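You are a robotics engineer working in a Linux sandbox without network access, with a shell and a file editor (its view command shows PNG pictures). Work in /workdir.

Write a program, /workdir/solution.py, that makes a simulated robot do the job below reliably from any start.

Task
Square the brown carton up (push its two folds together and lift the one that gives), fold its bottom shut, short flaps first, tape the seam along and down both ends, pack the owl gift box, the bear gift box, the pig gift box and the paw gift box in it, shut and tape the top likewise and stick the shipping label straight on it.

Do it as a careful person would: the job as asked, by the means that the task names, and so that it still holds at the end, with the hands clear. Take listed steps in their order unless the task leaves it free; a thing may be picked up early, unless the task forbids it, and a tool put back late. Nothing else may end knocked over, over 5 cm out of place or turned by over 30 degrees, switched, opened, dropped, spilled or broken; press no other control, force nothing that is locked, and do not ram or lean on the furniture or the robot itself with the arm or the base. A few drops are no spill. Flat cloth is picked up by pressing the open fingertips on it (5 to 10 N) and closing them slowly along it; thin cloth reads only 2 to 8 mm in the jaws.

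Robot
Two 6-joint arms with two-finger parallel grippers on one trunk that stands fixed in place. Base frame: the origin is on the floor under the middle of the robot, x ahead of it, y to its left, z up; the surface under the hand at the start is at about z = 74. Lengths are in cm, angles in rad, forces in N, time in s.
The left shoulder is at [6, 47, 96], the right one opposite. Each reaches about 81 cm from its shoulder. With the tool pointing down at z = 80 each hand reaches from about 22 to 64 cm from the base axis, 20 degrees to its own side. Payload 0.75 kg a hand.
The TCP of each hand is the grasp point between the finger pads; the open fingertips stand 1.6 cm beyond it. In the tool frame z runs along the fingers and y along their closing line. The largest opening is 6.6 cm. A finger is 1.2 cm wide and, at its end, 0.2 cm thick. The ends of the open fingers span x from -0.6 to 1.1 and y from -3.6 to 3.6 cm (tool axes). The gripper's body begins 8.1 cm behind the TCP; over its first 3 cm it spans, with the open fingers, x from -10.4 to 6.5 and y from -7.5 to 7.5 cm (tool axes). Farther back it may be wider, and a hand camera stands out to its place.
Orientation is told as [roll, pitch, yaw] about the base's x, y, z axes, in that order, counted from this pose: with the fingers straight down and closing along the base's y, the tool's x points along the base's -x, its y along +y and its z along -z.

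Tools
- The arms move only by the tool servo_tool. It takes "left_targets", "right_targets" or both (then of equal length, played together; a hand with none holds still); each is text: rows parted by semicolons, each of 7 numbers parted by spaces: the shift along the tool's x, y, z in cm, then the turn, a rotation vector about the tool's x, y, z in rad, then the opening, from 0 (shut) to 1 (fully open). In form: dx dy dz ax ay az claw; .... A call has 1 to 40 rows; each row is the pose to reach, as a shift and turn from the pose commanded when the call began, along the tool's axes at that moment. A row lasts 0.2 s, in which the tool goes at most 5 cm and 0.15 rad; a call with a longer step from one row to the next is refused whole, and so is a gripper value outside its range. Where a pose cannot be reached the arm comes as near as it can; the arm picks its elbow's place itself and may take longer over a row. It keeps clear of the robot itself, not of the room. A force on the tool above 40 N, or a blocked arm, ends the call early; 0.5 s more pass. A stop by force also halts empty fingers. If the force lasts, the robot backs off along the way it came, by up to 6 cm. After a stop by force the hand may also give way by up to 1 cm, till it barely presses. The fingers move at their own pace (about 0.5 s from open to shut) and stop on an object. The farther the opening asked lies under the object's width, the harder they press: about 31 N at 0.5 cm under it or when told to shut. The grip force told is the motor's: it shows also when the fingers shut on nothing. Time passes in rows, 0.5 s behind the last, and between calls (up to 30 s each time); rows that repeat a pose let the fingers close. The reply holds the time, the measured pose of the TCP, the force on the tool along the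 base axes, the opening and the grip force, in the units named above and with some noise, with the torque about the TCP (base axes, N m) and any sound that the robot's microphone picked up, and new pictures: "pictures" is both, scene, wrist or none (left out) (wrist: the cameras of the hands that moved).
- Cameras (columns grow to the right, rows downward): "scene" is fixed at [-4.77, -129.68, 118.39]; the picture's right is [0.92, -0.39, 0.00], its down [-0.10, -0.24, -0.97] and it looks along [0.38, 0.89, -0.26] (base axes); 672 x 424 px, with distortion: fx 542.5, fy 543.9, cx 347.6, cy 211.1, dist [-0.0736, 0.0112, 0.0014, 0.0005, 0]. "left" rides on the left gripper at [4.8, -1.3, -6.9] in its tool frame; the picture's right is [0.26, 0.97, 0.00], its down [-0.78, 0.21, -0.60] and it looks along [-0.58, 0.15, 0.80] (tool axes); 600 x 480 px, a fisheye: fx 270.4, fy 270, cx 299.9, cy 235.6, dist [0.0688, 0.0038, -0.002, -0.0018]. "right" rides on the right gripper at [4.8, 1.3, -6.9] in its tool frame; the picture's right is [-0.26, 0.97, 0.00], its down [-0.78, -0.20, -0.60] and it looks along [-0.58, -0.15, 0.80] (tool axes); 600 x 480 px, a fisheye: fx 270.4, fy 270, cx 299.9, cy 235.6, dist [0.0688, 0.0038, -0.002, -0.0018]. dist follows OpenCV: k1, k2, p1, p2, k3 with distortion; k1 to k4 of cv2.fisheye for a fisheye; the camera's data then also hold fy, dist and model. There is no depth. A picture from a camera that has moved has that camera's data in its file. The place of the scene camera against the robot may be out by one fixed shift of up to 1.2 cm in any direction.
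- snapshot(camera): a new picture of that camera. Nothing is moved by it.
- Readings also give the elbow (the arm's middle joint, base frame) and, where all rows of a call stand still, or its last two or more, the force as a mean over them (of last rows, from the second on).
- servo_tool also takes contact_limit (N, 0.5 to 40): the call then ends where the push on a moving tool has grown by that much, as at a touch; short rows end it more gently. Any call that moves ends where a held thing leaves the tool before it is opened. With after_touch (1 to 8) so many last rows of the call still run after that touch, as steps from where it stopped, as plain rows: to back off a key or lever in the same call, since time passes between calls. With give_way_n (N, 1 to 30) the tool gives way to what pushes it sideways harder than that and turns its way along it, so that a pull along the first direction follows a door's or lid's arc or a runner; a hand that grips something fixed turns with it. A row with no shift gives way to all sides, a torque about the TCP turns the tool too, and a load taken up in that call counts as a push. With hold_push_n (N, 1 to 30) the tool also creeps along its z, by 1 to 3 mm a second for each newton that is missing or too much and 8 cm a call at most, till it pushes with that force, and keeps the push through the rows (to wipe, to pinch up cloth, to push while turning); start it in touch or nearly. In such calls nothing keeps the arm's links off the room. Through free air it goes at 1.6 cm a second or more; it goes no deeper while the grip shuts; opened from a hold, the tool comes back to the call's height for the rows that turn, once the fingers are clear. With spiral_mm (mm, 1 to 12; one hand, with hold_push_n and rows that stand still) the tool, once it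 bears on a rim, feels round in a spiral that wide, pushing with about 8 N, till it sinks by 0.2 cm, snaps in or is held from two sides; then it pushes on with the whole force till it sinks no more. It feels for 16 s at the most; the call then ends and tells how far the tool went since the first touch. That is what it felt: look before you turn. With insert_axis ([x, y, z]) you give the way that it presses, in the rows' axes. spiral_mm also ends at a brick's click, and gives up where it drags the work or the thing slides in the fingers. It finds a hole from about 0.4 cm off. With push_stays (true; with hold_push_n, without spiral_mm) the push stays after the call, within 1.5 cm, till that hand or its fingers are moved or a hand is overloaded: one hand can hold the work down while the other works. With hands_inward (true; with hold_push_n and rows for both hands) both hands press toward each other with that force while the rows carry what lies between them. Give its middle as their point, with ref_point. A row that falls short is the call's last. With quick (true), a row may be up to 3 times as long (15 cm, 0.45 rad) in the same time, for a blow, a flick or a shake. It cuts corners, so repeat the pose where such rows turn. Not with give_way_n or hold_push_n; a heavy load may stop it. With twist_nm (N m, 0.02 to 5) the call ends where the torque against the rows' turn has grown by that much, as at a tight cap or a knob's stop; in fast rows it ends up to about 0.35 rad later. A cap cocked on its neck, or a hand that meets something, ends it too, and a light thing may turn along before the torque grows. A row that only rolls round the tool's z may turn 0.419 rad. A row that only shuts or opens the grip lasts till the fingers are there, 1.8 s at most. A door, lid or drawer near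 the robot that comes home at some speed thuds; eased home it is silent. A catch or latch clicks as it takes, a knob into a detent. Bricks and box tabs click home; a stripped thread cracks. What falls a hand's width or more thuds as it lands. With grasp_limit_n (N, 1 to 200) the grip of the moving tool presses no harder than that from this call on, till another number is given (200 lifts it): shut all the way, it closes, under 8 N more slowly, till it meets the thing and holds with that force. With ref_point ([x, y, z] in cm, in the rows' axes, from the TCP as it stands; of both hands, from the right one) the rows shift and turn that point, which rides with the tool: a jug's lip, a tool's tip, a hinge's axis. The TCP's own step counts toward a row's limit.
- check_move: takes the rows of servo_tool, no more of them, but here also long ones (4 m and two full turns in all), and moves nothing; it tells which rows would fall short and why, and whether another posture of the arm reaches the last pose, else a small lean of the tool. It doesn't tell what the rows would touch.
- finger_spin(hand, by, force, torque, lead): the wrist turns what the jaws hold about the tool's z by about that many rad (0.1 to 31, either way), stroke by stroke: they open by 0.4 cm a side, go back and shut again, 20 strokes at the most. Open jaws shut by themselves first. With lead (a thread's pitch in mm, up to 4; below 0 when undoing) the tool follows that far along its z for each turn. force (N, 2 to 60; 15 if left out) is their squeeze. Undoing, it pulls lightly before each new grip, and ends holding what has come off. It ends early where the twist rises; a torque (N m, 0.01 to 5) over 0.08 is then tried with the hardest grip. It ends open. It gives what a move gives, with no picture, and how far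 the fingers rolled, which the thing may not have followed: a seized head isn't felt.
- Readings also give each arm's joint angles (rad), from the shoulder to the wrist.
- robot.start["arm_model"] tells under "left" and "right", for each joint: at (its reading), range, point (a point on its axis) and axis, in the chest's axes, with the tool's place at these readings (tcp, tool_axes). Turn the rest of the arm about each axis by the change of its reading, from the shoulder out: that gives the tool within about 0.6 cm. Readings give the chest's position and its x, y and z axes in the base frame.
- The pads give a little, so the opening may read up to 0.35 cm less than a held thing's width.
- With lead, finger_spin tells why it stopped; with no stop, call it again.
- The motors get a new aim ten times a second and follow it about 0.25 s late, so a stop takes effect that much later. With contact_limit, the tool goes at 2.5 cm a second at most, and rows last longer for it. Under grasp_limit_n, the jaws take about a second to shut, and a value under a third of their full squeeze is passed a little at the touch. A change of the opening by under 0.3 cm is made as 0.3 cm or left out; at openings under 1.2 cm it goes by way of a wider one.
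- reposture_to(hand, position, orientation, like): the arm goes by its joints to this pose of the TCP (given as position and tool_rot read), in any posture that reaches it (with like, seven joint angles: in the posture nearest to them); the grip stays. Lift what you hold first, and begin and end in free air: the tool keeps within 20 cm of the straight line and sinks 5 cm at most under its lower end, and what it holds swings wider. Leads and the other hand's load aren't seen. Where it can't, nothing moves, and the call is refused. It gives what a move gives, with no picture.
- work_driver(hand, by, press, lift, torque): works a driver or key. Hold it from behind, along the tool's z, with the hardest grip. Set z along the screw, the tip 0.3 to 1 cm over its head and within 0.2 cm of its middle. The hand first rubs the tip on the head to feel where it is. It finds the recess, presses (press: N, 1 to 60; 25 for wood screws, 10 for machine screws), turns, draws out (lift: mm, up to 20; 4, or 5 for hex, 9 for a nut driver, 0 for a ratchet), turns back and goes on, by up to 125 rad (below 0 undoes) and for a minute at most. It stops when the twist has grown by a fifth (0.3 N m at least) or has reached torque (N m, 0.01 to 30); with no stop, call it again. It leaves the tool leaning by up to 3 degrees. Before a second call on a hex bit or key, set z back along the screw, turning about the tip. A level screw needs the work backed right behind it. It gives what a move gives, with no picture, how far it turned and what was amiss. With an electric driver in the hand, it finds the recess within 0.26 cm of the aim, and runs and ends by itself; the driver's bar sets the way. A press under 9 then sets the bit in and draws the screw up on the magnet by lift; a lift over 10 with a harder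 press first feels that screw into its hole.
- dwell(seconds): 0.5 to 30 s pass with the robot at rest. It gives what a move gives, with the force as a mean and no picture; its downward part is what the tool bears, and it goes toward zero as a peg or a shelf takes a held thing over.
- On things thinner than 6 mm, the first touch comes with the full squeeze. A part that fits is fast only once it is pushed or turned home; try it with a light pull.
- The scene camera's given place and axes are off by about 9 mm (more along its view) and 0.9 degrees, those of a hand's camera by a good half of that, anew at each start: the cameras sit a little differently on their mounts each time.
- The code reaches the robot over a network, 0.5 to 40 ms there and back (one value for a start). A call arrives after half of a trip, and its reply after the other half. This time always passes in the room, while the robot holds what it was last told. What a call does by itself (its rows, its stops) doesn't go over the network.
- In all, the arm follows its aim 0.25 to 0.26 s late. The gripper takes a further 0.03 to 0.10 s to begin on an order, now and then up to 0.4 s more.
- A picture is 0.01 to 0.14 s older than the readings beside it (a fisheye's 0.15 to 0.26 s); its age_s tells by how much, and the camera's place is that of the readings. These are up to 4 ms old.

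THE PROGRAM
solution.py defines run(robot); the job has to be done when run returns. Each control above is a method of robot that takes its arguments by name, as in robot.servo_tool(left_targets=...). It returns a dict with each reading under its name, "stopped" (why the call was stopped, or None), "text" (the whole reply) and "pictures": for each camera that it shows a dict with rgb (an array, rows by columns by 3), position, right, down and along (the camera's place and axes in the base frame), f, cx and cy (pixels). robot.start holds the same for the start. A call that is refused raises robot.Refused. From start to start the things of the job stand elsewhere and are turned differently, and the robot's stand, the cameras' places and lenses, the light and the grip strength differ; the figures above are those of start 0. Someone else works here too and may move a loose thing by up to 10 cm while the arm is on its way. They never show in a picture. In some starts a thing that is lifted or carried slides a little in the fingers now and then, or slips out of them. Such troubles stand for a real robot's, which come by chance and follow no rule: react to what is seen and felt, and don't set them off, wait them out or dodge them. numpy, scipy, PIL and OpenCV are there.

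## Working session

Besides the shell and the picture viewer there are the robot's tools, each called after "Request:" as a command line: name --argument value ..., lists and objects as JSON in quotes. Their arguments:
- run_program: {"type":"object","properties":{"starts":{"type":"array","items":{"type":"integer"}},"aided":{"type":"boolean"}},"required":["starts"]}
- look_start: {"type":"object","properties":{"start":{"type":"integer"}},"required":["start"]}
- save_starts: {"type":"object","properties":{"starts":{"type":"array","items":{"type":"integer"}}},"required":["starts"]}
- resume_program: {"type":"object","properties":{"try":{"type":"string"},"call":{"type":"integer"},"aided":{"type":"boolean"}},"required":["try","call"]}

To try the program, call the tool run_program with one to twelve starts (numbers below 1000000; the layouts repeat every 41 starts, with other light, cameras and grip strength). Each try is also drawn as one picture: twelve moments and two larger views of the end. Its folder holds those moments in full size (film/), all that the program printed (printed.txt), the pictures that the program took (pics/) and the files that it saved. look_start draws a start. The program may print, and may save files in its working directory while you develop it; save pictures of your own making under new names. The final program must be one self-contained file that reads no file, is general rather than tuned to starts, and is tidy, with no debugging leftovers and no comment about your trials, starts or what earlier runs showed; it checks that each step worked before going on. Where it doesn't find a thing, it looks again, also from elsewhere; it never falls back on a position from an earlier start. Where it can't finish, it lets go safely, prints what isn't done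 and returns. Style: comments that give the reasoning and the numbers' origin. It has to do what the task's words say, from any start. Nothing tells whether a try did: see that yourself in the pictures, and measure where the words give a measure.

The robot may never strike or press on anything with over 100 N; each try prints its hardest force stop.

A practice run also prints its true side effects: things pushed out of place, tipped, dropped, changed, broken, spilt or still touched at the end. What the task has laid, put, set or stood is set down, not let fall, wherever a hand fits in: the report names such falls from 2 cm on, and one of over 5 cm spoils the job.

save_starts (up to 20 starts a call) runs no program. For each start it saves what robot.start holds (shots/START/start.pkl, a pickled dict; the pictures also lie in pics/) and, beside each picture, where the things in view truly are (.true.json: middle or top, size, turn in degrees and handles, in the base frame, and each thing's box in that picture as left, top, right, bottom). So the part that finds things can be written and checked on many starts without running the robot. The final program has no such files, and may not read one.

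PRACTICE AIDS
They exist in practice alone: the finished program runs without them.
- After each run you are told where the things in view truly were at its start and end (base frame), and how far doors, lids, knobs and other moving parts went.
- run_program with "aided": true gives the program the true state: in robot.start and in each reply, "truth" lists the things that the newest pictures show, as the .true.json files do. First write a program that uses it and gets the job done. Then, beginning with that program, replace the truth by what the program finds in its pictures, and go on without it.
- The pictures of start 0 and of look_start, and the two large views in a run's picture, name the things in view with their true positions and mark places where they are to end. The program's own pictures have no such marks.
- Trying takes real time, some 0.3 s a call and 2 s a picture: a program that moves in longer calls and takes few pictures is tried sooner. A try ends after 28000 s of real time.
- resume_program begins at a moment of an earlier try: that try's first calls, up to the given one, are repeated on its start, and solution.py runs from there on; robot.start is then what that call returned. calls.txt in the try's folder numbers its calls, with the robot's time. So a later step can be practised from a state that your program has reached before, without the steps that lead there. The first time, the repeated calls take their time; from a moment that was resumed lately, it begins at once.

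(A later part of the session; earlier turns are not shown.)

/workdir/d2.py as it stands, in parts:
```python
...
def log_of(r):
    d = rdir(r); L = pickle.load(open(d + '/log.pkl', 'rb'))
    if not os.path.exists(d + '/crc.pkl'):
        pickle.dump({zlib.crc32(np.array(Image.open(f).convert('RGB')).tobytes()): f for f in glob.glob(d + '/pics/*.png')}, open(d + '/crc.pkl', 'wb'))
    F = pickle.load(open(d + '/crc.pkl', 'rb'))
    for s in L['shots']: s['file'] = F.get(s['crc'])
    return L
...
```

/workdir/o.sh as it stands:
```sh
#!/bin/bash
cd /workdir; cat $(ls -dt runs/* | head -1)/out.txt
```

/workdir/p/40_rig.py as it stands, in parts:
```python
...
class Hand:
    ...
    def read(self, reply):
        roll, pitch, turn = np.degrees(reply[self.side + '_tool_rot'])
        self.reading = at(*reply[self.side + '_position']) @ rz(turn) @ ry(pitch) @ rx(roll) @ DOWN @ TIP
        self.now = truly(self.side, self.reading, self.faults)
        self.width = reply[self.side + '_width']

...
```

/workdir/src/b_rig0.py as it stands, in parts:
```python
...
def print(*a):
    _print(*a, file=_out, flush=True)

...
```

Request:
resume_program --try "071_start0" --call 300 --aided true

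```text
start 0: the program ran to its end; ended at 678 s after 17 calls; force stops 0; side effects: ct fence tipped; ct fence was pushed out of place; pk carton back bottom is still touched; pk carton back top is still touched; pk carton left top is still touched; picture: runs/072_start0/film.png
truly, at the start (base frame, cm): owl gift box middle [43.1, 8.4, 76.1], turned -102.0 degrees; brown carton inside top [37.0, -23.0, 82.3], turned -90.0 degrees; bear gift box middle [34.1, 15.7, 75.6], turned -117.0 degrees; pig gift box middle [29.8, 4.2, 75.7], turned 160.0 degrees; paw gift box middle [34.9, -8.5, 75.4], turned 88.0 degrees; shipping label middle [53.5, 1.5, 81.5], turned -90.0 degrees; brown carton back wall middle [41.5, -39.0, 75.1], turned to 178.0 degrees (shut 90.0, open 0.0); brown carton right wall middle [41.5, -42.0, 74.5], turned to 2.0 degrees (shut 90.0, open 0.0); brown carton back bottom flap middle [32.4, -39.0, 75.1], turned to 0.0 degrees (shut 90.0, open 0.0); brown carton back top flap middle [50.6, -39.0, 75.1], turned to 0.0 degrees (shut 90.0, open 0.0); brown carton right bottom flap middle [32.8, -42.0, 74.5], turned to -0.0 degrees (shut 90.0, open 0.0); brown carton right top flap middle [50.2, -42.0, 74.5], turned to -0.0 degrees (shut 90.0, open 0.0); brown carton front bottom flap middle [32.4, -23.0, 74.2], turned to 0.0 degrees (shut 90.0, open 0.0); brown carton left wall middle [41.5, -20.0, 74.8], turned to 2.0 degrees (shut 90.0, open 0.0); brown carton front top flap middle [50.6, -23.0, 74.2], turned to 0.0 degrees (shut 90.0, open 0.0); brown carton left bottom flap middle [32.8, -20.0, 74.8], turned to 0.0 degrees (shut 90.0, open 0.0)
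truly, at the end (base frame, cm): brown carton middle [38.9, -3.0, 87.1], turned 143.0 degrees; brown carton inside top [34.0, -9.6, 91.6], turned 143.0 degrees; shipping label middle [53.5, 1.5, 81.5], turned -90.0 degrees; brown carton back bottom flap middle [31.4, -12.7, 92.2], turned to 90.5 degrees (shut 90.0, open 0.0); brown carton right bottom flap middle [28.2, -5.3, 91.5], turned to 94.2 degrees (shut 90.0, open 0.0); brown carton left top flap middle [42.7, -16.2, 78.4], turned to 2.2 degrees (shut 90.0, open 0.0); brown carton back wall middle [28.9, -16.0, 87.1], turned to 90.8 degrees (shut 90.0, open 0.0); brown carton front bottom flap middle [36.5, -6.3, 92.2], turned to 90.5 degrees (shut 90.0, open 0.0); brown carton left wall middle [42.8, -16.3, 87.1], turned to 89.2 degrees (shut 90.0, open 0.0); brown carton right wall middle [25.0, -2.8, 87.1], turned to 89.2 degrees (shut 90.0, open 0.0); brown carton left bottom flap middle [39.6, -13.8, 91.5], turned to 93.9 degrees (shut 90.0, open 0.0); brown carton back top flap middle [29.1, -15.7, 78.0], turned to 4.7 degrees (shut 90.0, open 0.0); brown carton front top flap middle [38.9, -3.0, 78.0], turned to 0.2 degrees (shut 90.0, open 0.0); label feeder middle [56.1, 1.5, 77.7], turned -90.0 degrees; carton leaflet middle [80.4, -32.0, 87.3], turned -90.0 degrees; red tape gun middle [45.1, -65.8, 76.9], turned 12.0 degrees
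truly, parts that move: brown carton back wall turns from 90 (shut) to 0 (open) degrees: 178 at the start, 90.8 to 178 on the way, 90.8 at the end; brown carton right wall turns from 90 (shut) to 0 (open) degrees: 2 at the start, 2 to 89.2 on the way, 89.2 at the end; brown carton back bottom flap turns from 90 (shut) to 0 (open) degrees: 0 at the start, 0 to 90.6 on the way, 90.5 at the end; brown carton back top flap turns from 90 (shut) to 0 (open) degrees: 0 at the start, -0.5 to 4.7 on the way, 4.7 at the end; brown carton right bottom flap turns from 90 (shut) to 0 (open) degrees: -0 at the start, -0 to 95.8 on the way, 94.2 at the end; brown carton right top flap turns from 90 (shut) to 0 (open) degrees: -0 at the start, -0 to -0 on the way, -0 at the end; brown carton front bottom flap turns from 90 (shut) to 0 (open) degrees: 0 at the start, 0 to 90.5 on the way, 90.5 at the end; brown carton left wall turns from 90 (shut) to 0 (open) degrees: 2 at the start, 2 to 89.2 on the way, 89.2 at the end
```

```bash
cd /workdir && ./o.sh
```

```text
  644 == 8 turn it over call 300
  655 #0 see carton rs 0.97 err [-0.1 -0.3  0.   1.1] [ 0 -4 -4  0  0] true [ 35.8 -10.2  92.1 141.6] [-1 94 94 90 90]
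  667 #1 see carton lrs 0.95 err [-0.1 -0.3  0.1  0.5] [ 0 -4 -4 -1  0] true [ 34.6  -9.2  92.1 143. ] [-1 94 94 90 90]
  672   press left [0.  0.  0.1]
  678   width 0.00 miss [ 1.1 -1.2  0.2]
  678 TROUBLE the flap is not in the fingers < turn_over:2101 pinch:1964
  678 real 179 s, 12 calls, 6 pictures
```

```bash
cd /workdir && export OMP_NUM_THREADS=1 OPENBLAS_NUM_THREADS=1; cat > tmp/t.py <<'E'
exec(open('/workdir/d2.py').read())
for r in (68,71,72):
  last=None
  for s in log_of(r)['shots']:
    f=[s['T'].get(f'brown carton {k} top flap',{}).get('now') for k in ('left','back','front')]
    if f!=last and s['camera']=='scene': print(s['reply']['t'],f,end=' '); last=f
E
python3 tmp/t.py
```

```text
347.1 [-0.0, -0.7, 1.1] 396.5 [-0.0, 0.9, 1.3] 436.5 [-0.0, -0.6, 2.9] 447.8 [-0.0, 0.4, 1.5] 487.5 [-0.0, 2.6, 0.3] 497.2 [-0.0, 2.0, 0.2] 537.9 [-0.0, -0.9, 0.2] 549.3 [-0.0, -1.1, 0.2] 497.3 [-0.0, 2.0, 0.2] 537.9 [-0.0, 0.5, 1.8] 548.7 [-0.0, 0.1, 1.8] 620.5 [-0.0, -0.5, 1.8] 632.5 [-0.0, 0.7, 1.4] 644.4 [-0.0, 0.7, 1.4] 
```

```bash
cd /workdir && wc -l p/* && cat p/80_job*
```

```text
   146 p/10_geometry.py
   119 p/20_arm.py
   312 p/30_things.py
   242 p/40_rig.py
   128 p/50_view.py
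    93 p/55_fit.py
   268 p/60_eyes.py
   471 p/70_plans.py
   397 p/80_job.py
  2176 total


# ==== The job =====================================================================================

GIFT_SQUEEZE = 10  # holds a gift box, and doesn't dent it
HOLD_DOWN = -18 * Z  # flattens both long flaps, and keeps the carton from sliding under the gun


class Job:
    def __init__(self, robot):
        self.scene = Scene()
        self.things, self.rig = self.scene.things, Rig(robot, self.scene)
        self.eyes = Eyes(self.rig)
        self.squaring = self.taping = self.packing = self.packer = self.needed = None
        self.put_down = {}  # for each hand that holds something, how to be rid of it safely

    @property
    def carton(self):
        return self.things['carton']

    @carton.setter
    def carton(self, carton):
        self.things['carton'] = carton

    def approach(self, name, planner, *claws):
        """Takes the hands to the starts of their plans and looks again from there, since a thing
        may be moved while they are on their way. Returns the plans, put right by that look."""
        for _ in range(3):
            before, plans = self.things[name].pose, planner(self.things[name])
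            plans = [plans] if isinstance(plans, Plan) else plans
            expect(least_room(plans) > -1.5, f'there is no room for the hands at the {name}')
            sides = [plan.side for plan in plans]
            self.rig.rest(*(side for side in SIDES if side not in sides))
            for plan, claw in sorted(zip(plans, claws), key=lambda pair: self.rig.rests(pair[0].side)):
                self.rig.travel(plan.side, plan.path[0], claw)
            if not self.eyes.glance(name, *sides, 'scene'):
                self.eyes.find(name, sides[0])
            elif near(before, self.things[name].pose, 1.5, 6):
                shift = self.things[name].pose @ inv(before)
                return [plan._replace(path=shift @ plan.path) for plan in plans]
        raise Trouble(f'the {name} is not where it seemed to be')

    def carry(self, side, name, weight=0.0, balance=0 * Z, contact=0 * Z):
        """From now on the thing goes with the hand. Returns it, and the hand's pose in its frame."""
        hand, thing = self.rig.hands[side], self.things.pop(name)
        grip = inv(thing.pose) @ hand.now
        hand.hold(thing, grip, weight, balance, contact)
        return thing, grip

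    def release(self, side, name, thing, claw):
        self.rig.hands[side].load = Load()
        self.rig.grip(side, claw)
        self.things[name] = thing
        self.put_down.pop(side, None)

    # ---- Making room

    def lay_out(self):
        """Chooses where each step is done as if the gift boxes weren't there."""
        clear = self.scene.without(*GIFT_SIZES)
        self.taping, plans = choose_taping_spot(clear)
        self.squaring, opening = choose_squaring_spot(clear, self.carton, self.taping)
        for self.packer in SIDES:  # the left hand is nearer to the boxes, the right one to the carton
            self.packing, packing = choose_packing_spot(clear, self.taping, self.packer)
            if least_room(packing[:len(GIFT_SIZES)]) > 0.3:
                break
        cartons = (self.taping, self.packing.but(pose=self.packing.pose @ at(2)), self.packing,
                   Flat(self.squaring.pose @ at(0, 7)))
        bulk = np.vstack([plan.swept.reshape(-1, 5) for plan in plans + opening + packing]
                         + [moved(carton.pose, carton.bulk) for carton in cartons])
        self.needed = bulk[bulk[:, 2] - bulk[:, 3] < TABLE + 7]

    def in_the_way(self, name):
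        gift = self.things[name]
        later = self.scene.without(carton=self.packing)
        return (gap_between(moved(gift.pose, gift.bulk), self.needed) < 2
                or plan_take_gift(later, name, self.packer).cost > 1.5)

    def make_room(self):
        left = list(SLOTS)
        while left := [name for name in left if self.in_the_way(name)]:
            name, side = min(itertools.product(left, SIDES), key=lambda way: (
                plan_take_gift(self.scene, *way).cost + 3 * (way[1] != self.packer)))
            self.take_gift(name, side)
            self.put_down[side]()
            left.remove(name)

    def take_gift(self, name, side, carton=None):
        rig, hand = self.rig, self.rig.hands[side]
        plan, = self.approach(name, lambda _: plan_take_gift(self.scene, name, side, carton), 1.0)
        before = self.things[name].pose
        rig.glide({side: plan.path[1:2]})
        expect(self.eyes.glance(name, side) and near(before, self.things[name].pose, 1.5, 10),
               f'the {name} box is not under the hand')
        goal = self.things[name].pose @ inv(before) @ plan.path[2]
        rig.move({side: [goal @ at(z=-4), goal]}, 4, contact_limit=12)
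        expect(near(hand.now, goal, 0.9, 5), f'a finger met the {name} box')
        expect(4.3 < rig.grip(side, 0, GIFT_SQUEEZE) < 5.9, f'the {name} box is not in the fingers')
        gift, grip = self.carry(side, name)
        self.put_down[side] = partial(self.park_gift, name, side, gift, grip)
        rig.move({side: [at(z=8) @ hand.aim]})
        return gift, grip

    def park_gift(self, name, side, gift, grip):
        plan = plan_park_gift(self.scene.without(later=self.packing), gift, side, grip, self.needed,
                              self.packer)
        spot = plan.path[-1] @ inv(grip)
        self.rig.travel(side, plan.path[0])
        grip = self.eyes.grip_on(side, name, gift, grip, side)
        self.rig.move({side: at(z=vec(2, -0.2)) @ spot @ grip}, 5)
        self.release(side, name, gift.but(pose=spot), 1.0)
        self.rig.glide({side: [spot @ grip @ at(z=-8)]})

    # ---- Squaring up

    def drag(self):
        rig = self.rig
        for _ in range(4):
            if near(self.carton.pose, self.squaring.pose, 2, 6):
                return
            plan, = self.approach('carton', lambda flat: plan_drag(self.scene, flat, self.squaring), 1.0)
            sunk = rig.press(RIGHT, plan.path[1], -10 * Z) @ inv(plan.path[1])
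            way = place(plan.path[-2]) - place(plan.path[1])
            pull = 4 * way / max(norm(way), 4) - 10 * Z  # the table's friction is about 4 N
            rig.move({RIGHT: [*(Push(sunk @ pose, pull) for pose in plan.path[1:-1]),
                              Push(sunk @ plan.path[-2], -10 * Z), *plan.path[-2:]]}, 5)
            self.carton = self.squaring
            self.eyes.find('carton', RIGHT, 30, 80)

    def touch_table(self, side, pose):
        """How much higher than thought the fingertips meet the table, starting from this pose."""
        self.rig.glide({side: [at(z=1.5) @ pose]}, 5)
        expect(self.rig.move({side: [at(z=-2.5) @ pose]}, 2, contact_limit=5), 'the table is not felt')
        return self.rig.hands[side].now[2, 3] - pose[2, 3]

    def square_up(self):
        """The left fingertips stand on the table as a stop. The right ones push the other fold
        toward them and lift it, then lead it round, pressing toward its crease to stay on it."""
        rig = self.rig
        self.eyes.find('carton', RIGHT, 30, 80)
        self.drag()
        left, right = self.approach('carton', partial(plan_square, self.scene), 0, 0)
        flat = self.carton
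        turn = flat.pose[:3, :3]
        stop = at(z=self.touch_table(LEFT, left.path[1])) @ left.path[2]
        fold = at(z=self.touch_table(RIGHT, right.path[1])) @ right.path[2]
        rig.glide({RIGHT: at(z=vec(1, 0)) @ at(*turn @ (0, -1.5, 0)) @ fold}, 2)
        rig.move({LEFT: [stop, Push(stop, -8 * Z)], RIGHT: [fold]}, 3)

        def pushes(angle, squeeze=None):
            if squeeze is None:
                squeeze = np.interp(angle, (10, 30, 80, 110, OVERBEND), (14, 9, 8, 8, 3))
            spoke = vec(0, cos(angle), -sin(angle))
            diagonal = 2 * WIDTH * spoke + 2 * LENGTH * Y
            force = squeeze * diagonal / norm(diagonal) + np.interp(angle, (10, 80), (0, 8)) * spoke
            return (Push(stop, turn @ (0, -0.5 * squeeze, -8)),
                    Push(at(*turn @ (place(on_arc(angle)) - place(on_arc(2)))) @ fold, turn @ force))

        for squeeze in (14, 22):
            keys = [pushes(2, squeeze), pushes(7, squeeze), pushes(14, squeeze), pushes(22), pushes(30)]
            rig.move(dict(zip(SIDES, zip(*keys[:1]))), 3)
            span = apart(rig.left.now, rig.right.now)[0]
            rig.move(dict(zip(SIDES, zip(*keys[1:]))), 3)
            break
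        rig.move(dict(zip(SIDES, zip(*map(pushes, range(40, 81, 10))))), 4)
        rig.move({LEFT: [stop, *left.path[3:]]})
        rig.move({RIGHT: [pushes(angle)[1] for angle in np.linspace(90, OVERBEND, 5)]}, 4)
        rig.wait(15)
        rig.move({RIGHT: [Push(pose, force * share) for share, (_, (pose, force)) in
                          zip((0.6, 0.4, 0.3, 0.2, 0), map(pushes, (125, 115, 105, 95, 85)))]}, 3)
        rig.glide({RIGHT: [at(*turn @ (0, -4, 4)) @ rig.right.aim]})
        self.carton = lying(Flat(flat.pose @ at(0, 1)))
        self.eyes.find('carton', RIGHT, 30, 55)

    def stand_up(self):
        rig = self.rig
        plan, = self.approach('carton', lambda tube: plan_stand(self.scene, tube, self.taping), 0.9)
        rig.move({RIGHT: plan.path[1:2]}, 5)
        self.pinch()
        rig.move({RIGHT: plan.path[2:-1]})
        self.release(RIGHT, 'carton', self.taping, 0.6)
        rig.glide({RIGHT: plan.path[-1:]})

    def pinch(self):
        expect(0.1 < self.rig.grip(RIGHT, 0) < 0.7, 'the flap is not in the fingers')

    # ---- Folding

    def lead_to(self, goal):
        rig = self.rig
        for _ in range(4):
            carton = self.eyes.find('carton', LEFT)
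            goal = carton.standing(*place(goal.pose)[:2], yaw(goal.pose))
            if near(carton.pose, goal.pose, 1.5, 5):
                return
            plan, = self.approach('carton', lambda carton: plan_slide(self.scene, carton, goal), 0.6)
            rig.move({RIGHT: plan.path[1:2]}, 6)
            self.pinch()
            rig.move({RIGHT: plan.path[2:-1]}, 6)
            self.release(RIGHT, 'carton', goal, 0.6)
            rig.glide({RIGHT: plan.path[-1:]})
        raise Trouble('the carton does not get to its place')

    def bend(self, pair, angle, seconds, rest):
        """Holds a pair of flaps at an angle until their creases have set, to come to `rest`."""
        plans = self.approach('carton', lambda carton: plan_bend(self.scene, carton, pair, angle), 0, 0)
        ways = {}
        for plan in plans:
            steps = np.diff(place(plan.path), axis=0)
            forces = steps / norm(steps)[:, None] * np.minimum(np.arange(len(steps)) * 1.5, 4)[:, None]
            ways[plan.side] = list(map(Push, plan.path[1:], forces))
        self.rig.move(ways, 5)
        self.rig.wait(seconds)
        self.rig.glide({plan.side: plan.path[::-1] for plan in plans})
        self.carton = self.carton.with_flaps(pair, rest)
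        return self.eyes.find('carton', LEFT).flaps[list(pair)]

    def fold_short(self):
        """The long flaps jam on short ones that stand more than about 6 degrees open."""
        self.lead_to(self.taping)
        for more in (0, 6, 12):
            if self.bend(SHORT, SHORT_FOLD + more, 25, 90).min() > 84:
                return
        raise Trouble('the short flaps spring open')

    def fold_long(self):
        self.eyes.find('carton', LEFT)
        expect(self.bend(LONG, LONG_FOLD, 20, 53).min() > 42, 'the long flaps spring open')

    # ---- Taping

    def take_gun(self):
        rig = self.rig
        self.eyes.find('gun', RIGHT, 24, 80)
        plan, = self.approach('gun', partial(plan_take_gun, self.scene), 0.8)
        rig.move({RIGHT: plan.path[1:]}, 6)
        expect(1.4 < rig.grip(RIGHT, 0) < 2.6, 'the handle is not in the fingers')
        gun, grip = self.carry(RIGHT, 'gun')
        self.put_down[RIGHT] = partial(self.put_gun_back, gun, grip)
        rig.move({RIGHT: [at(z=16) @ rig.right.aim]})
        rig.wait(2)
        return gun

    def hold_gun(self, grip):
        self.rig.right.hold(Gun, grip, Gun.WEIGHT, Gun.BALANCE, Gun.ROLLER)

    def see_gun(self):
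        self.hold_gun(self.eyes.grip_on(RIGHT, 'gun', Gun(None), self.rig.right.load.grip, RIGHT, 'scene'))
        return self.rig.right.load.grip

    def put_gun_back(self, gun, first_grip):
        """Nose first; then the handle is lowered, and swivels back in the fingers."""
        def way(grip):
            share, nose = np.linspace(1, 0, 7), at(24.3, 0, -Gun.HEIGHT)
            return (gun.pose @ nose @ ry(share * max(to_steps(first_grip @ inv(grip))[4], 0)) @ inv(nose)
                    @ blend(first_grip, grip, share))

        self.rig.travel(RIGHT, at(z=8) @ way(self.rig.right.load.grip)[0])
        self.rig.move({RIGHT: way(self.see_gun())}, 6)
        self.release(RIGHT, 'gun', gun, 0.8)
        self.rig.glide({RIGHT: [at(z=13) @ self.rig.right.aim]})

    def tape(self):
        rig = self.rig
        self.take_gun()
        holds = plan_hold(self.scene, self.carton)
        rig.travel(LEFT, holds[0].path[0], 1.0)
        expect(self.eyes.glance('carton', LEFT, 'scene'), 'the carton is not seen')
        holds = plan_hold(self.scene, self.carton)
        rig.move({LEFT: holds[0].path[:1]})
        rig.press(LEFT, holds[0].path[1], HOLD_DOWN, 1.2)
        self.carton = self.carton.with_flaps(range(4), 90)
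        self.eyes.glance('carton', LEFT, 'scene')
        frame = self.carton.pose
        rig.travel(RIGHT, frame @ gun_at(*TAPE_START[0, :3]) @ self.see_gun())
        grip = self.see_gun()

        def roll(keys, speed=3):
            """The left hand pushes back, so that the carton doesn't slide."""
            along = np.outer(keys[:, 3], frame[:3, 0])
            rig.move({LEFT: [Push(rig.left.aim, HOLD_DOWN - 0.6 * force) for force in along],
                      RIGHT: list(map(Push, frame @ gun_at(*keys.T[:3]) @ grip, along + keys[:, 4:] * Z))}, speed)

        rig.heard = ''
        roll(TAPE_START, 4)
        roll(TAPE_UP)
        rig.move({LEFT: [rig.left.aim, at(z=5) @ rig.left.aim]})
        rig.left.claw = 0
        rig.move({LEFT: holds[1].path[:1]})
        rig.press(LEFT, holds[1].path[1], HOLD_DOWN)
        roll(TAPE_ON)
        for key in TAPE_CUT:
            if 'snap' not in rig.heard:
                roll(key[None], 4)
        roll(TAPE_OFF, 8)
        rig.glide({LEFT: [rig.left.aim, holds[1].path[0]]})
        rig.rest(LEFT)
        self.put_down[RIGHT]()
        self.check_tape()

    def check_tape(self):
        for side, end in zip((RIGHT, LEFT), (-1, 1)):
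            self.rig.rest(OTHER[side])
            self.eyes.aim(side, place(self.carton.pose @ at(end * 8)), 24, 45, yaw(self.carton.pose) + 90 + 90 * end)
            self.eyes.glance('carton', side, 'scene')

    # ---- Turning over and packing

    def turn_over(self):
        """The long flaps that the carton stands on creep inward under the taping, and then lock
        the short ones. They spring straight when it slides along them."""
        rig = self.rig
        nudge, = self.approach('carton', partial(plan_nudge, self.scene), 0.45)
        rig.glide({RIGHT: nudge.path[1:]}, 5)
        self.carton = self.carton.but(pose=self.carton.pose @ at(NUDGE))
        left, right = self.approach('carton', lambda carton: [
            plan_steady(self.scene, carton), plan_turn_over(self.scene, carton, self.packing)], 0, 0.45)
        rig.press(LEFT, left.path[1], -12 * Z)
        rig.glide({RIGHT: right.path[1:2]})
        inward = 5 * self.carton.pose[:3, 0]  # what the short flap takes
        rig.move({RIGHT: [blend(*right.path[1:3], 0.45), Push(right.path[2], inward)]}, 2.5)
        self.pinch()
        rig.move({RIGHT: right.path[2:3], LEFT: [rig.left.aim, left.path[0]]})
        rig.rest(LEFT)
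        rig.move({RIGHT: right.path[3:-2]})
        self.release(RIGHT, 'carton', self.packing.but(flaps=vec(0, 18, 0, 0)), 0.45)
        rig.glide({RIGHT: right.path[-2:]})

    def open_top(self):
        self.lead_to(self.packing)
        for pair in (LONG, SHORT):
            self.bend(pair, SPLAY[pair], 10, SPLAYED[pair[0]])

    def pack(self, name):
        rig, side = self.rig, self.packer
        self.eyes.find('carton', side)
        gift, grip = self.take_gift(name, side, self.carton)
        for _ in range(2):
            plan = plan_pack(self.scene, self.carton, name, side, grip)
            expect(plan.room > -0.5, f'the hand does not get into the carton with the {name} box')
            rig.travel(side, plan.path[0])
            grip = self.eyes.grip_on(side, name, gift, grip, side)
            self.eyes.glance('carton', 'scene', side)
        plan = plan_pack(self.scene, self.carton, name, side, grip)
        rig.move({side: [*plan.path[:-1], at(z=-0.2) @ plan.path[-1]]}, 5)
        self.release(side, name, gift.but(pose=plan.path[-1] @ inv(grip)), min((rig.hands[side].width + 1) / JAW, 1))
        rig.glide({side: plan.path[-2::-1]}, 6)
        self.eyes.glance(name, side)
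        del self.things[name]

    # ---- The label

    def stick_label(self):
        rig = self.rig
        self.eyes.find('feeder', LEFT, 20)
        taken, = self.approach('feeder', partial(plan_take_label, self.scene), 0.5)
        rig.glide({LEFT: taken.path[1:2]}, 6)
        rig.move({LEFT: taken.path[2:3]}, 3)
        rig.grip(LEFT, 0)
        rig.move({LEFT: taken.path[3:]}, 4)
        left, right = plan_stick_label(self.scene, self.carton, taken.choice)
        rig.left.load = Load(bulk=moved(inv(taken.path[2]) @ self.things['feeder'].pose @ ry(15), Label.bulk))
        rig.travel(LEFT, left.path[0])
        rig.move({LEFT: left.path[1:3]}, 3)
        rig.left.load = Load()
        rig.travel(RIGHT, right.path[0], 0)
        pinned = rig.press(RIGHT, right.path[1], -6 * Z)
        rig.grip(LEFT, 0.2)
        rig.glide({LEFT: left.path[3:]}, 4)
        rig.rest(LEFT)
        pats = [pinned, at(z=1.5) @ pinned]
        for x, y in lattice((-4.5, -0.5, 3.5), (-2.3, 2.3)):
            spot = at(*self.carton.pose[:3, :2] @ (x, y)) @ pinned
            pats += [at(z=1.5) @ spot, spot, Push(spot, -6 * Z), spot, at(z=1.5) @ spot]
        rig.glide({RIGHT: pats + [at(z=6) @ pats[-1]]}, 5)
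        self.eyes.find('carton', RIGHT, 24, 80)

    # ---- All of it

    def steps(self):
        def closing(end):
            return [(f'fold the short {end} flaps', self.fold_short),
                    (f'fold the long {end} flaps', self.fold_long), (f'tape the {end}', self.tape)]

        return [('find the things', self.eyes.survey), ('lay the work out', self.lay_out),
                ('make room', self.make_room), ('square the carton up', self.square_up),
                ('stand it up', self.stand_up), *closing('bottom'), ('turn it over', self.turn_over),
                ('open its top', self.open_top),
                *((f'pack the {name} gift box', partial(self.pack, name)) for name in SLOTS),
                *closing('top'), ('stick the label on', self.stick_label)]


def run(robot):
    job = Job(robot)
    for title, step in job.steps():
        step()
    job.rig.rest(*SIDES)
```

```bash
cd /workdir && cat p/40_rig*
```

```text
# ==== Driving the arms ============================================================================
# The joints are springs with friction. Each is sent further than it is meant to go: by what its
# friction holds back, by what it sags, and by what a wanted push or a load bends it. The figures
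# come from comparing commands with readings, in free air and pressing on the table.

FRICTION = vec(0.2, 0.63, 0.4, 0.3, 0.3, 0.3)
SAG = vec(0, 0.23, 0.11, 0, 0, 0)
STIFFNESS = vec(6000, 24000, 22000, 7800, 3700, 1040)  # N cm for each radian
JAW = 6.6
REST = {side: at(30, -38 * MIRROR[side], 106) @ pointing(20 * MIRROR[side], 0) for side in SIDES}

# A waypoint with the force that the hand is to exert there.
Push = namedtuple('Push', 'pose force')
# What a hand carries, in the hand's frame; `contact` is the point with which it pushes.
Load = namedtuple('Load', 'bulk grip weight balance contact', defaults=[NOTHING, None, 0.0, 0 * Z, 0 * Z])


class Hand:
    """One hand: where it is meant to be (`aim`), was sent (`sent`) and is (`now`)."""

    def __init__(self, side, reply):
        self.side, self.load, self.faults = side, Load(), np.zeros(9)
        self.read(reply)
        self.claw = min(self.width / JAW, 1.0)
        self.halt()

    def read(self, reply):
        roll, pitch, turn = np.degrees(reply[self.side + '_tool_rot'])
        self.reading = at(*reply[self.side + '_position']) @ rz(turn) @ ry(pitch) @ rx(roll) @ DOWN @ TIP
        self.now = truly(self.side, self.reading, self.faults)
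        self.width = reply[self.side + '_width']

    def correct(self, faults):
        self.faults = self.faults + faults
        now = truly(self.side, self.reading, self.faults)
        self.aim, self.now = now @ inv(self.now) @ self.aim, now

    def halt(self):
        self.aim, self.sent = self.now, self.reading
        self.force, self.drag = 0 * Z, SAG / FRICTION

    @property
    def miss(self):
        return place((self.now - self.aim) @ at(*self.load.contact))

    def hold(self, thing, grip, weight, *points):
        self.load = Load(moved(inv(grip), thing.bulk), grip, weight, *apply(inv(grip), points))

    def trim(self, share):
        """Rows count from the robot's last command, which is never told. A hand that rests off
        its aim in free air shows that this lies elsewhere than thought."""
        self.sent = self.sent @ blend(at(), inv(self.aim) @ self.now, share)

    def bulk(self):
        return arm_bulk(self.side, posture(self.side, self.now)[0], self.claw, self.load.bulk)

    def commands(self, poses, forces):
        """What to send so that the hand passes through these poses with these forces."""
        joints = posture(self.side, at(*-self.faults[6:]) @ [self.aim, *poses])[0]
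        drags = []
        for step in wrap(np.diff(joints, axis=0)):
            self.drag = np.clip(self.drag + step / 0.23, -1, 1)
            drags.append(self.drag)
        joints = joints[1:]
        points = [self.load.contact, self.load.balance]
        nudged = tip_at(self.side, joints[:, None] + np.degrees(1e-4) * np.eye(6))
        levers = (apply(nudged, points) - apply(tip_at(self.side, joints), points)[:, None]) / 1e-4
        torques = np.einsum('njk,nk->nj', levers[:, :, 0], forces)
        torques += levers[:, :, 1, 2] * self.load.weight
        joints = joints - self.faults[:6] + FRICTION * drags - SAG + np.degrees(torques / STIFFNESS)
        return tip_at(self.side, np.clip(joints, JOINT_LOW, JOINT_HIGH))


class Rig:
    def __init__(self, robot, scene):
        self.robot, self.scene = robot, scene
        self.hands = {side: Hand(side, robot.start) for side in SIDES}
        self.left, self.right = self.hands.values()
        self.heard = ''
        self.random = np.random.default_rng(0)

    def take(self, reply):
        for hand in self.hands.values():
            hand.read(reply)
        self.heard += str(reply.get('heard', ''))
        return reply

    def wait(self, seconds):
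        calls = int(np.ceil(seconds / 30))
        for _ in range(calls):
            self.take(self.robot.dwell(seconds=max(seconds / calls, 0.5)))

    def send(self, commands, **limits):
        """Plays poses row by row. Tells whether a touch that was asked for ended them early."""
        for first in range(0, len(next(iter(commands.values()))), 40):
            rows = {}
            for side, poses in commands.items():
                hand, poses = self.hands[side], poses[first:first + 40]
                steps = to_steps(TIP @ inv(hand.sent) @ poses @ inv(TIP))
                rows[side + '_targets'] = '; '.join(
                    ' '.join('%.4f' % v for v in (*s[:3], *np.radians(s[3:]), hand.claw))
                    for s in steps)
                hand.sent = poses[-1]
            reply = self.take(self.robot.servo_tool(**rows, **limits))
            why = reply['stopped'] or next((key for key in reply if 'out of reach' in key), None)
            if why:
                touched = 'contact_limit' in limits and 'as much as was asked' in why
                for side in SIDES:
                    if side in commands or side + ' hand' in why:
                        self.hands[side].halt()
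                expect(touched, why)
                return True
        return False

    def move(self, ways, speed=8.0, stay=0, **limits):
        """Takes the hands straight from waypoint to waypoint, in step with each other.

        `ways` gives each hand its poses or pushes. A row lasts 0.2 s; in it a hand turns at most
        6.5 degrees and its push changes by at most 1.5 N, which bends the arm by up to 1.3 cm.
        """
        keys = {side: [Push(self.hands[side].aim, self.hands[side].force)]
                + [key if isinstance(key, Push) else Push(key, 0 * Z) for key in way]
                for side, way in ways.items()}
        poses, forces = ({side: [] for side in ways} for _ in range(2))
        for k in range(1, max(map(len, keys.values()))):
            legs = {side: (way[min(k, len(way)) - 1], way[min(k, len(way) - 1)])
                    for side, way in keys.items()}
            rows = max(max(*np.divide(apart(a.pose, b.pose), (0.2 * speed, min(0.7 * speed, 6.5))),
                           norm(b.force - a.force) / 1.5, 1) for a, b in legs.values())
            shares = np.linspace(0, 1, int(np.ceil(rows)) + 1)[1:]
            for side, (a, b) in legs.items():
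                poses[side] += list(blend(a.pose, b.pose, shares))
                forces[side] += list(a.force + np.outer(shares, b.force - a.force))
        commands = {}
        for side in ways:
            hand = self.hands[side]
            commands[side] = hand.commands(poses[side] + poses[side][-1:] * stay,
                                           np.array(forces[side] + forces[side][-1:] * stay))
            hand.aim, hand.force = keys[side][-1]
        # A trim, or friction that changes sides, may make a step too long for one row.
        legs = {side: list(zip([self.hands[side].sent, *way], way)) for side, way in commands.items()}
        rows = np.max([[np.divide(apart(*leg), (4.5, 8)) for leg in way] for way in legs.values()], (0, 2))
        return self.send({side: np.concatenate([blend(*leg, np.linspace(0, 1, int(n) + 2)[1:])
                                                for leg, n in zip(way, rows)])
                          for side, way in legs.items()}, **limits)

    def glide(self, ways, speed=8.0):
        """A move that ends in free air, where the hands can be trimmed."""
        self.move(ways, speed)
        for side in ways:
            hand = self.hands[side]
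            if not near(hand.aim, hand.now, 1.5, 6):
                hand.trim(1)
                self.move({side: [hand.aim]})
            hand.trim(0.6)

    def grip(self, side, claw, force=200):
        """Opens or shuts the fingers and tells the width at which they stand."""
        hand = self.hands[side]
        hand.claw = claw
        self.move({side: [Push(hand.aim, hand.force)]}, stay=3 if force == 200 else 7,
                  grasp_limit_n=force)
        return hand.width

    def press(self, side, pose, force, within=2.0):
        """Presses on a surface that is thought to lie at `pose`, and tells where it does lie.

        The arm is a spring, so the force is right only once the aim is where the hand is held.
        """
        hand, along, found = self.hands[side], force / norm(force), pose
        self.move({side: [Push(pose, hand.force if hand.force.any() else 0.3 * force), Push(pose, force)]}, 5)
        for _ in range(3):
            sunk = hand.miss @ along
            found = at(*sunk * along) @ found
            expect(apart(found, pose)[0] < within, f'the {side} hand met no surface where expected')
            self.move({side: [Push(found, force)]})
            if abs(hand.miss @ along) < 0.2:
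                break
        return found

    def travel(self, side, goal, claw=None):
        """Takes a hand to a pose in free air, round whatever is in the way."""
        hand = self.hands[side]
        route = self.route(hand, goal, hand.claw if claw is None else max(claw, hand.claw))
        if claw is not None:
            hand.claw = claw
        poses = []
        for first, last in zip(route, route[1:]):
            probe = tip_at(side, np.linspace(first, last, 21))
            rows = 20 * np.max(np.transpose(apart(probe[:-1], probe[1:])) / (3.4, 6.3))
            poses += list(tip_at(side, np.linspace(first, last, int(rows) + 2)[1:]))
        self.glide({side: poses}, 18)

    def route(self, hand, goal, claw):
        """Postures between which the joints can run evenly with 3 cm to spare, or near the two
        ends with as much as there is. Ways round are drawn at random, mostly with the arm raised."""
        side, load = hand.side, hand.load.bulk
        ends, span = posture(side, np.array([hand.aim, goal]))
        expect(joint_room(ends[1], span[1]) > -0.3, f'a pose is out of the {side} arm\'s reach')
        blocks, beside = self.scene.blocks(), self.hands[OTHER[side]].bulk()

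        def spare(routes, samples):
            joints = np.concatenate([np.linspace(routes[:, k], routes[:, k + 1], samples, axis=1)
                                     for k in range(routes.shape[1] - 1)], 1)
            bulk = arm_bulk(side, joints, claw, load)
            gaps = np.dstack([self.scene.gaps(bulk, blocks, bare=-1), gap_to_itself(bulk, load) + 2,
                              gap_between(bulk, beside) - 1])
            needed = 3.0
            for end in ([0], [-1]):
                gone = norm(bulk[..., :3] - bulk[:, end, :, :3]).max(-1, keepdims=True)
                needed = np.minimum(needed, gaps[:, end] + 0.15 * gone - 0.7)
            outward = apply(rz(-MIRROR[side] * joints[..., 0]) @ at(*-SHOULDER[side]) @ links(side, joints)[2], [0 * Z])
            return np.minimum(gaps - needed, outward[..., 0] - 6).min((1, 2))

        if spare(ends[None], 60)[0] >= 0:
            return ends
        nearest, most = None, -np.inf
        for spread in np.linspace(0.5, 2, 10):
            shares = np.sort(np.clip(self.random.uniform(-0.4, 1.4, (30, 2, 6)), 0, 1), 1)
            vias = ends[0] + shares * (ends[1] - ends[0])
            vias += spread * self.random.normal((0, -14, -6, 0, 0, 0), (6, 12, 14, 8, 12, 8), vias.shape)
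            routes = np.insert(np.clip(vias, JOINT_LOW + 6, JOINT_HIGH - 6), [0, 2], ends, axis=1)
            lengths = norm(np.diff(routes, axis=1) * (2, 2, 1.5, 1, 1, 0.7)).sum(1)
            rough = spare(routes, 8)
            for i in np.argsort(lengths - 1000 * np.minimum(rough, 0))[:3]:
                fine = spare(routes[[i]], 40)[0]
                if fine >= 0:
                    return routes[i]
                if fine > most:
                    nearest, most = routes[i], fine
        expect(most > -1.5, f'the {side} hand finds no free way')
        return nearest

    def rests(self, side):
        return near(self.hands[side].aim, REST[side], 3, 10)

    def rest(self, *sides):
        for side in sides:
            if not self.rests(side):
                self.travel(side, REST[side], 1.0)
```

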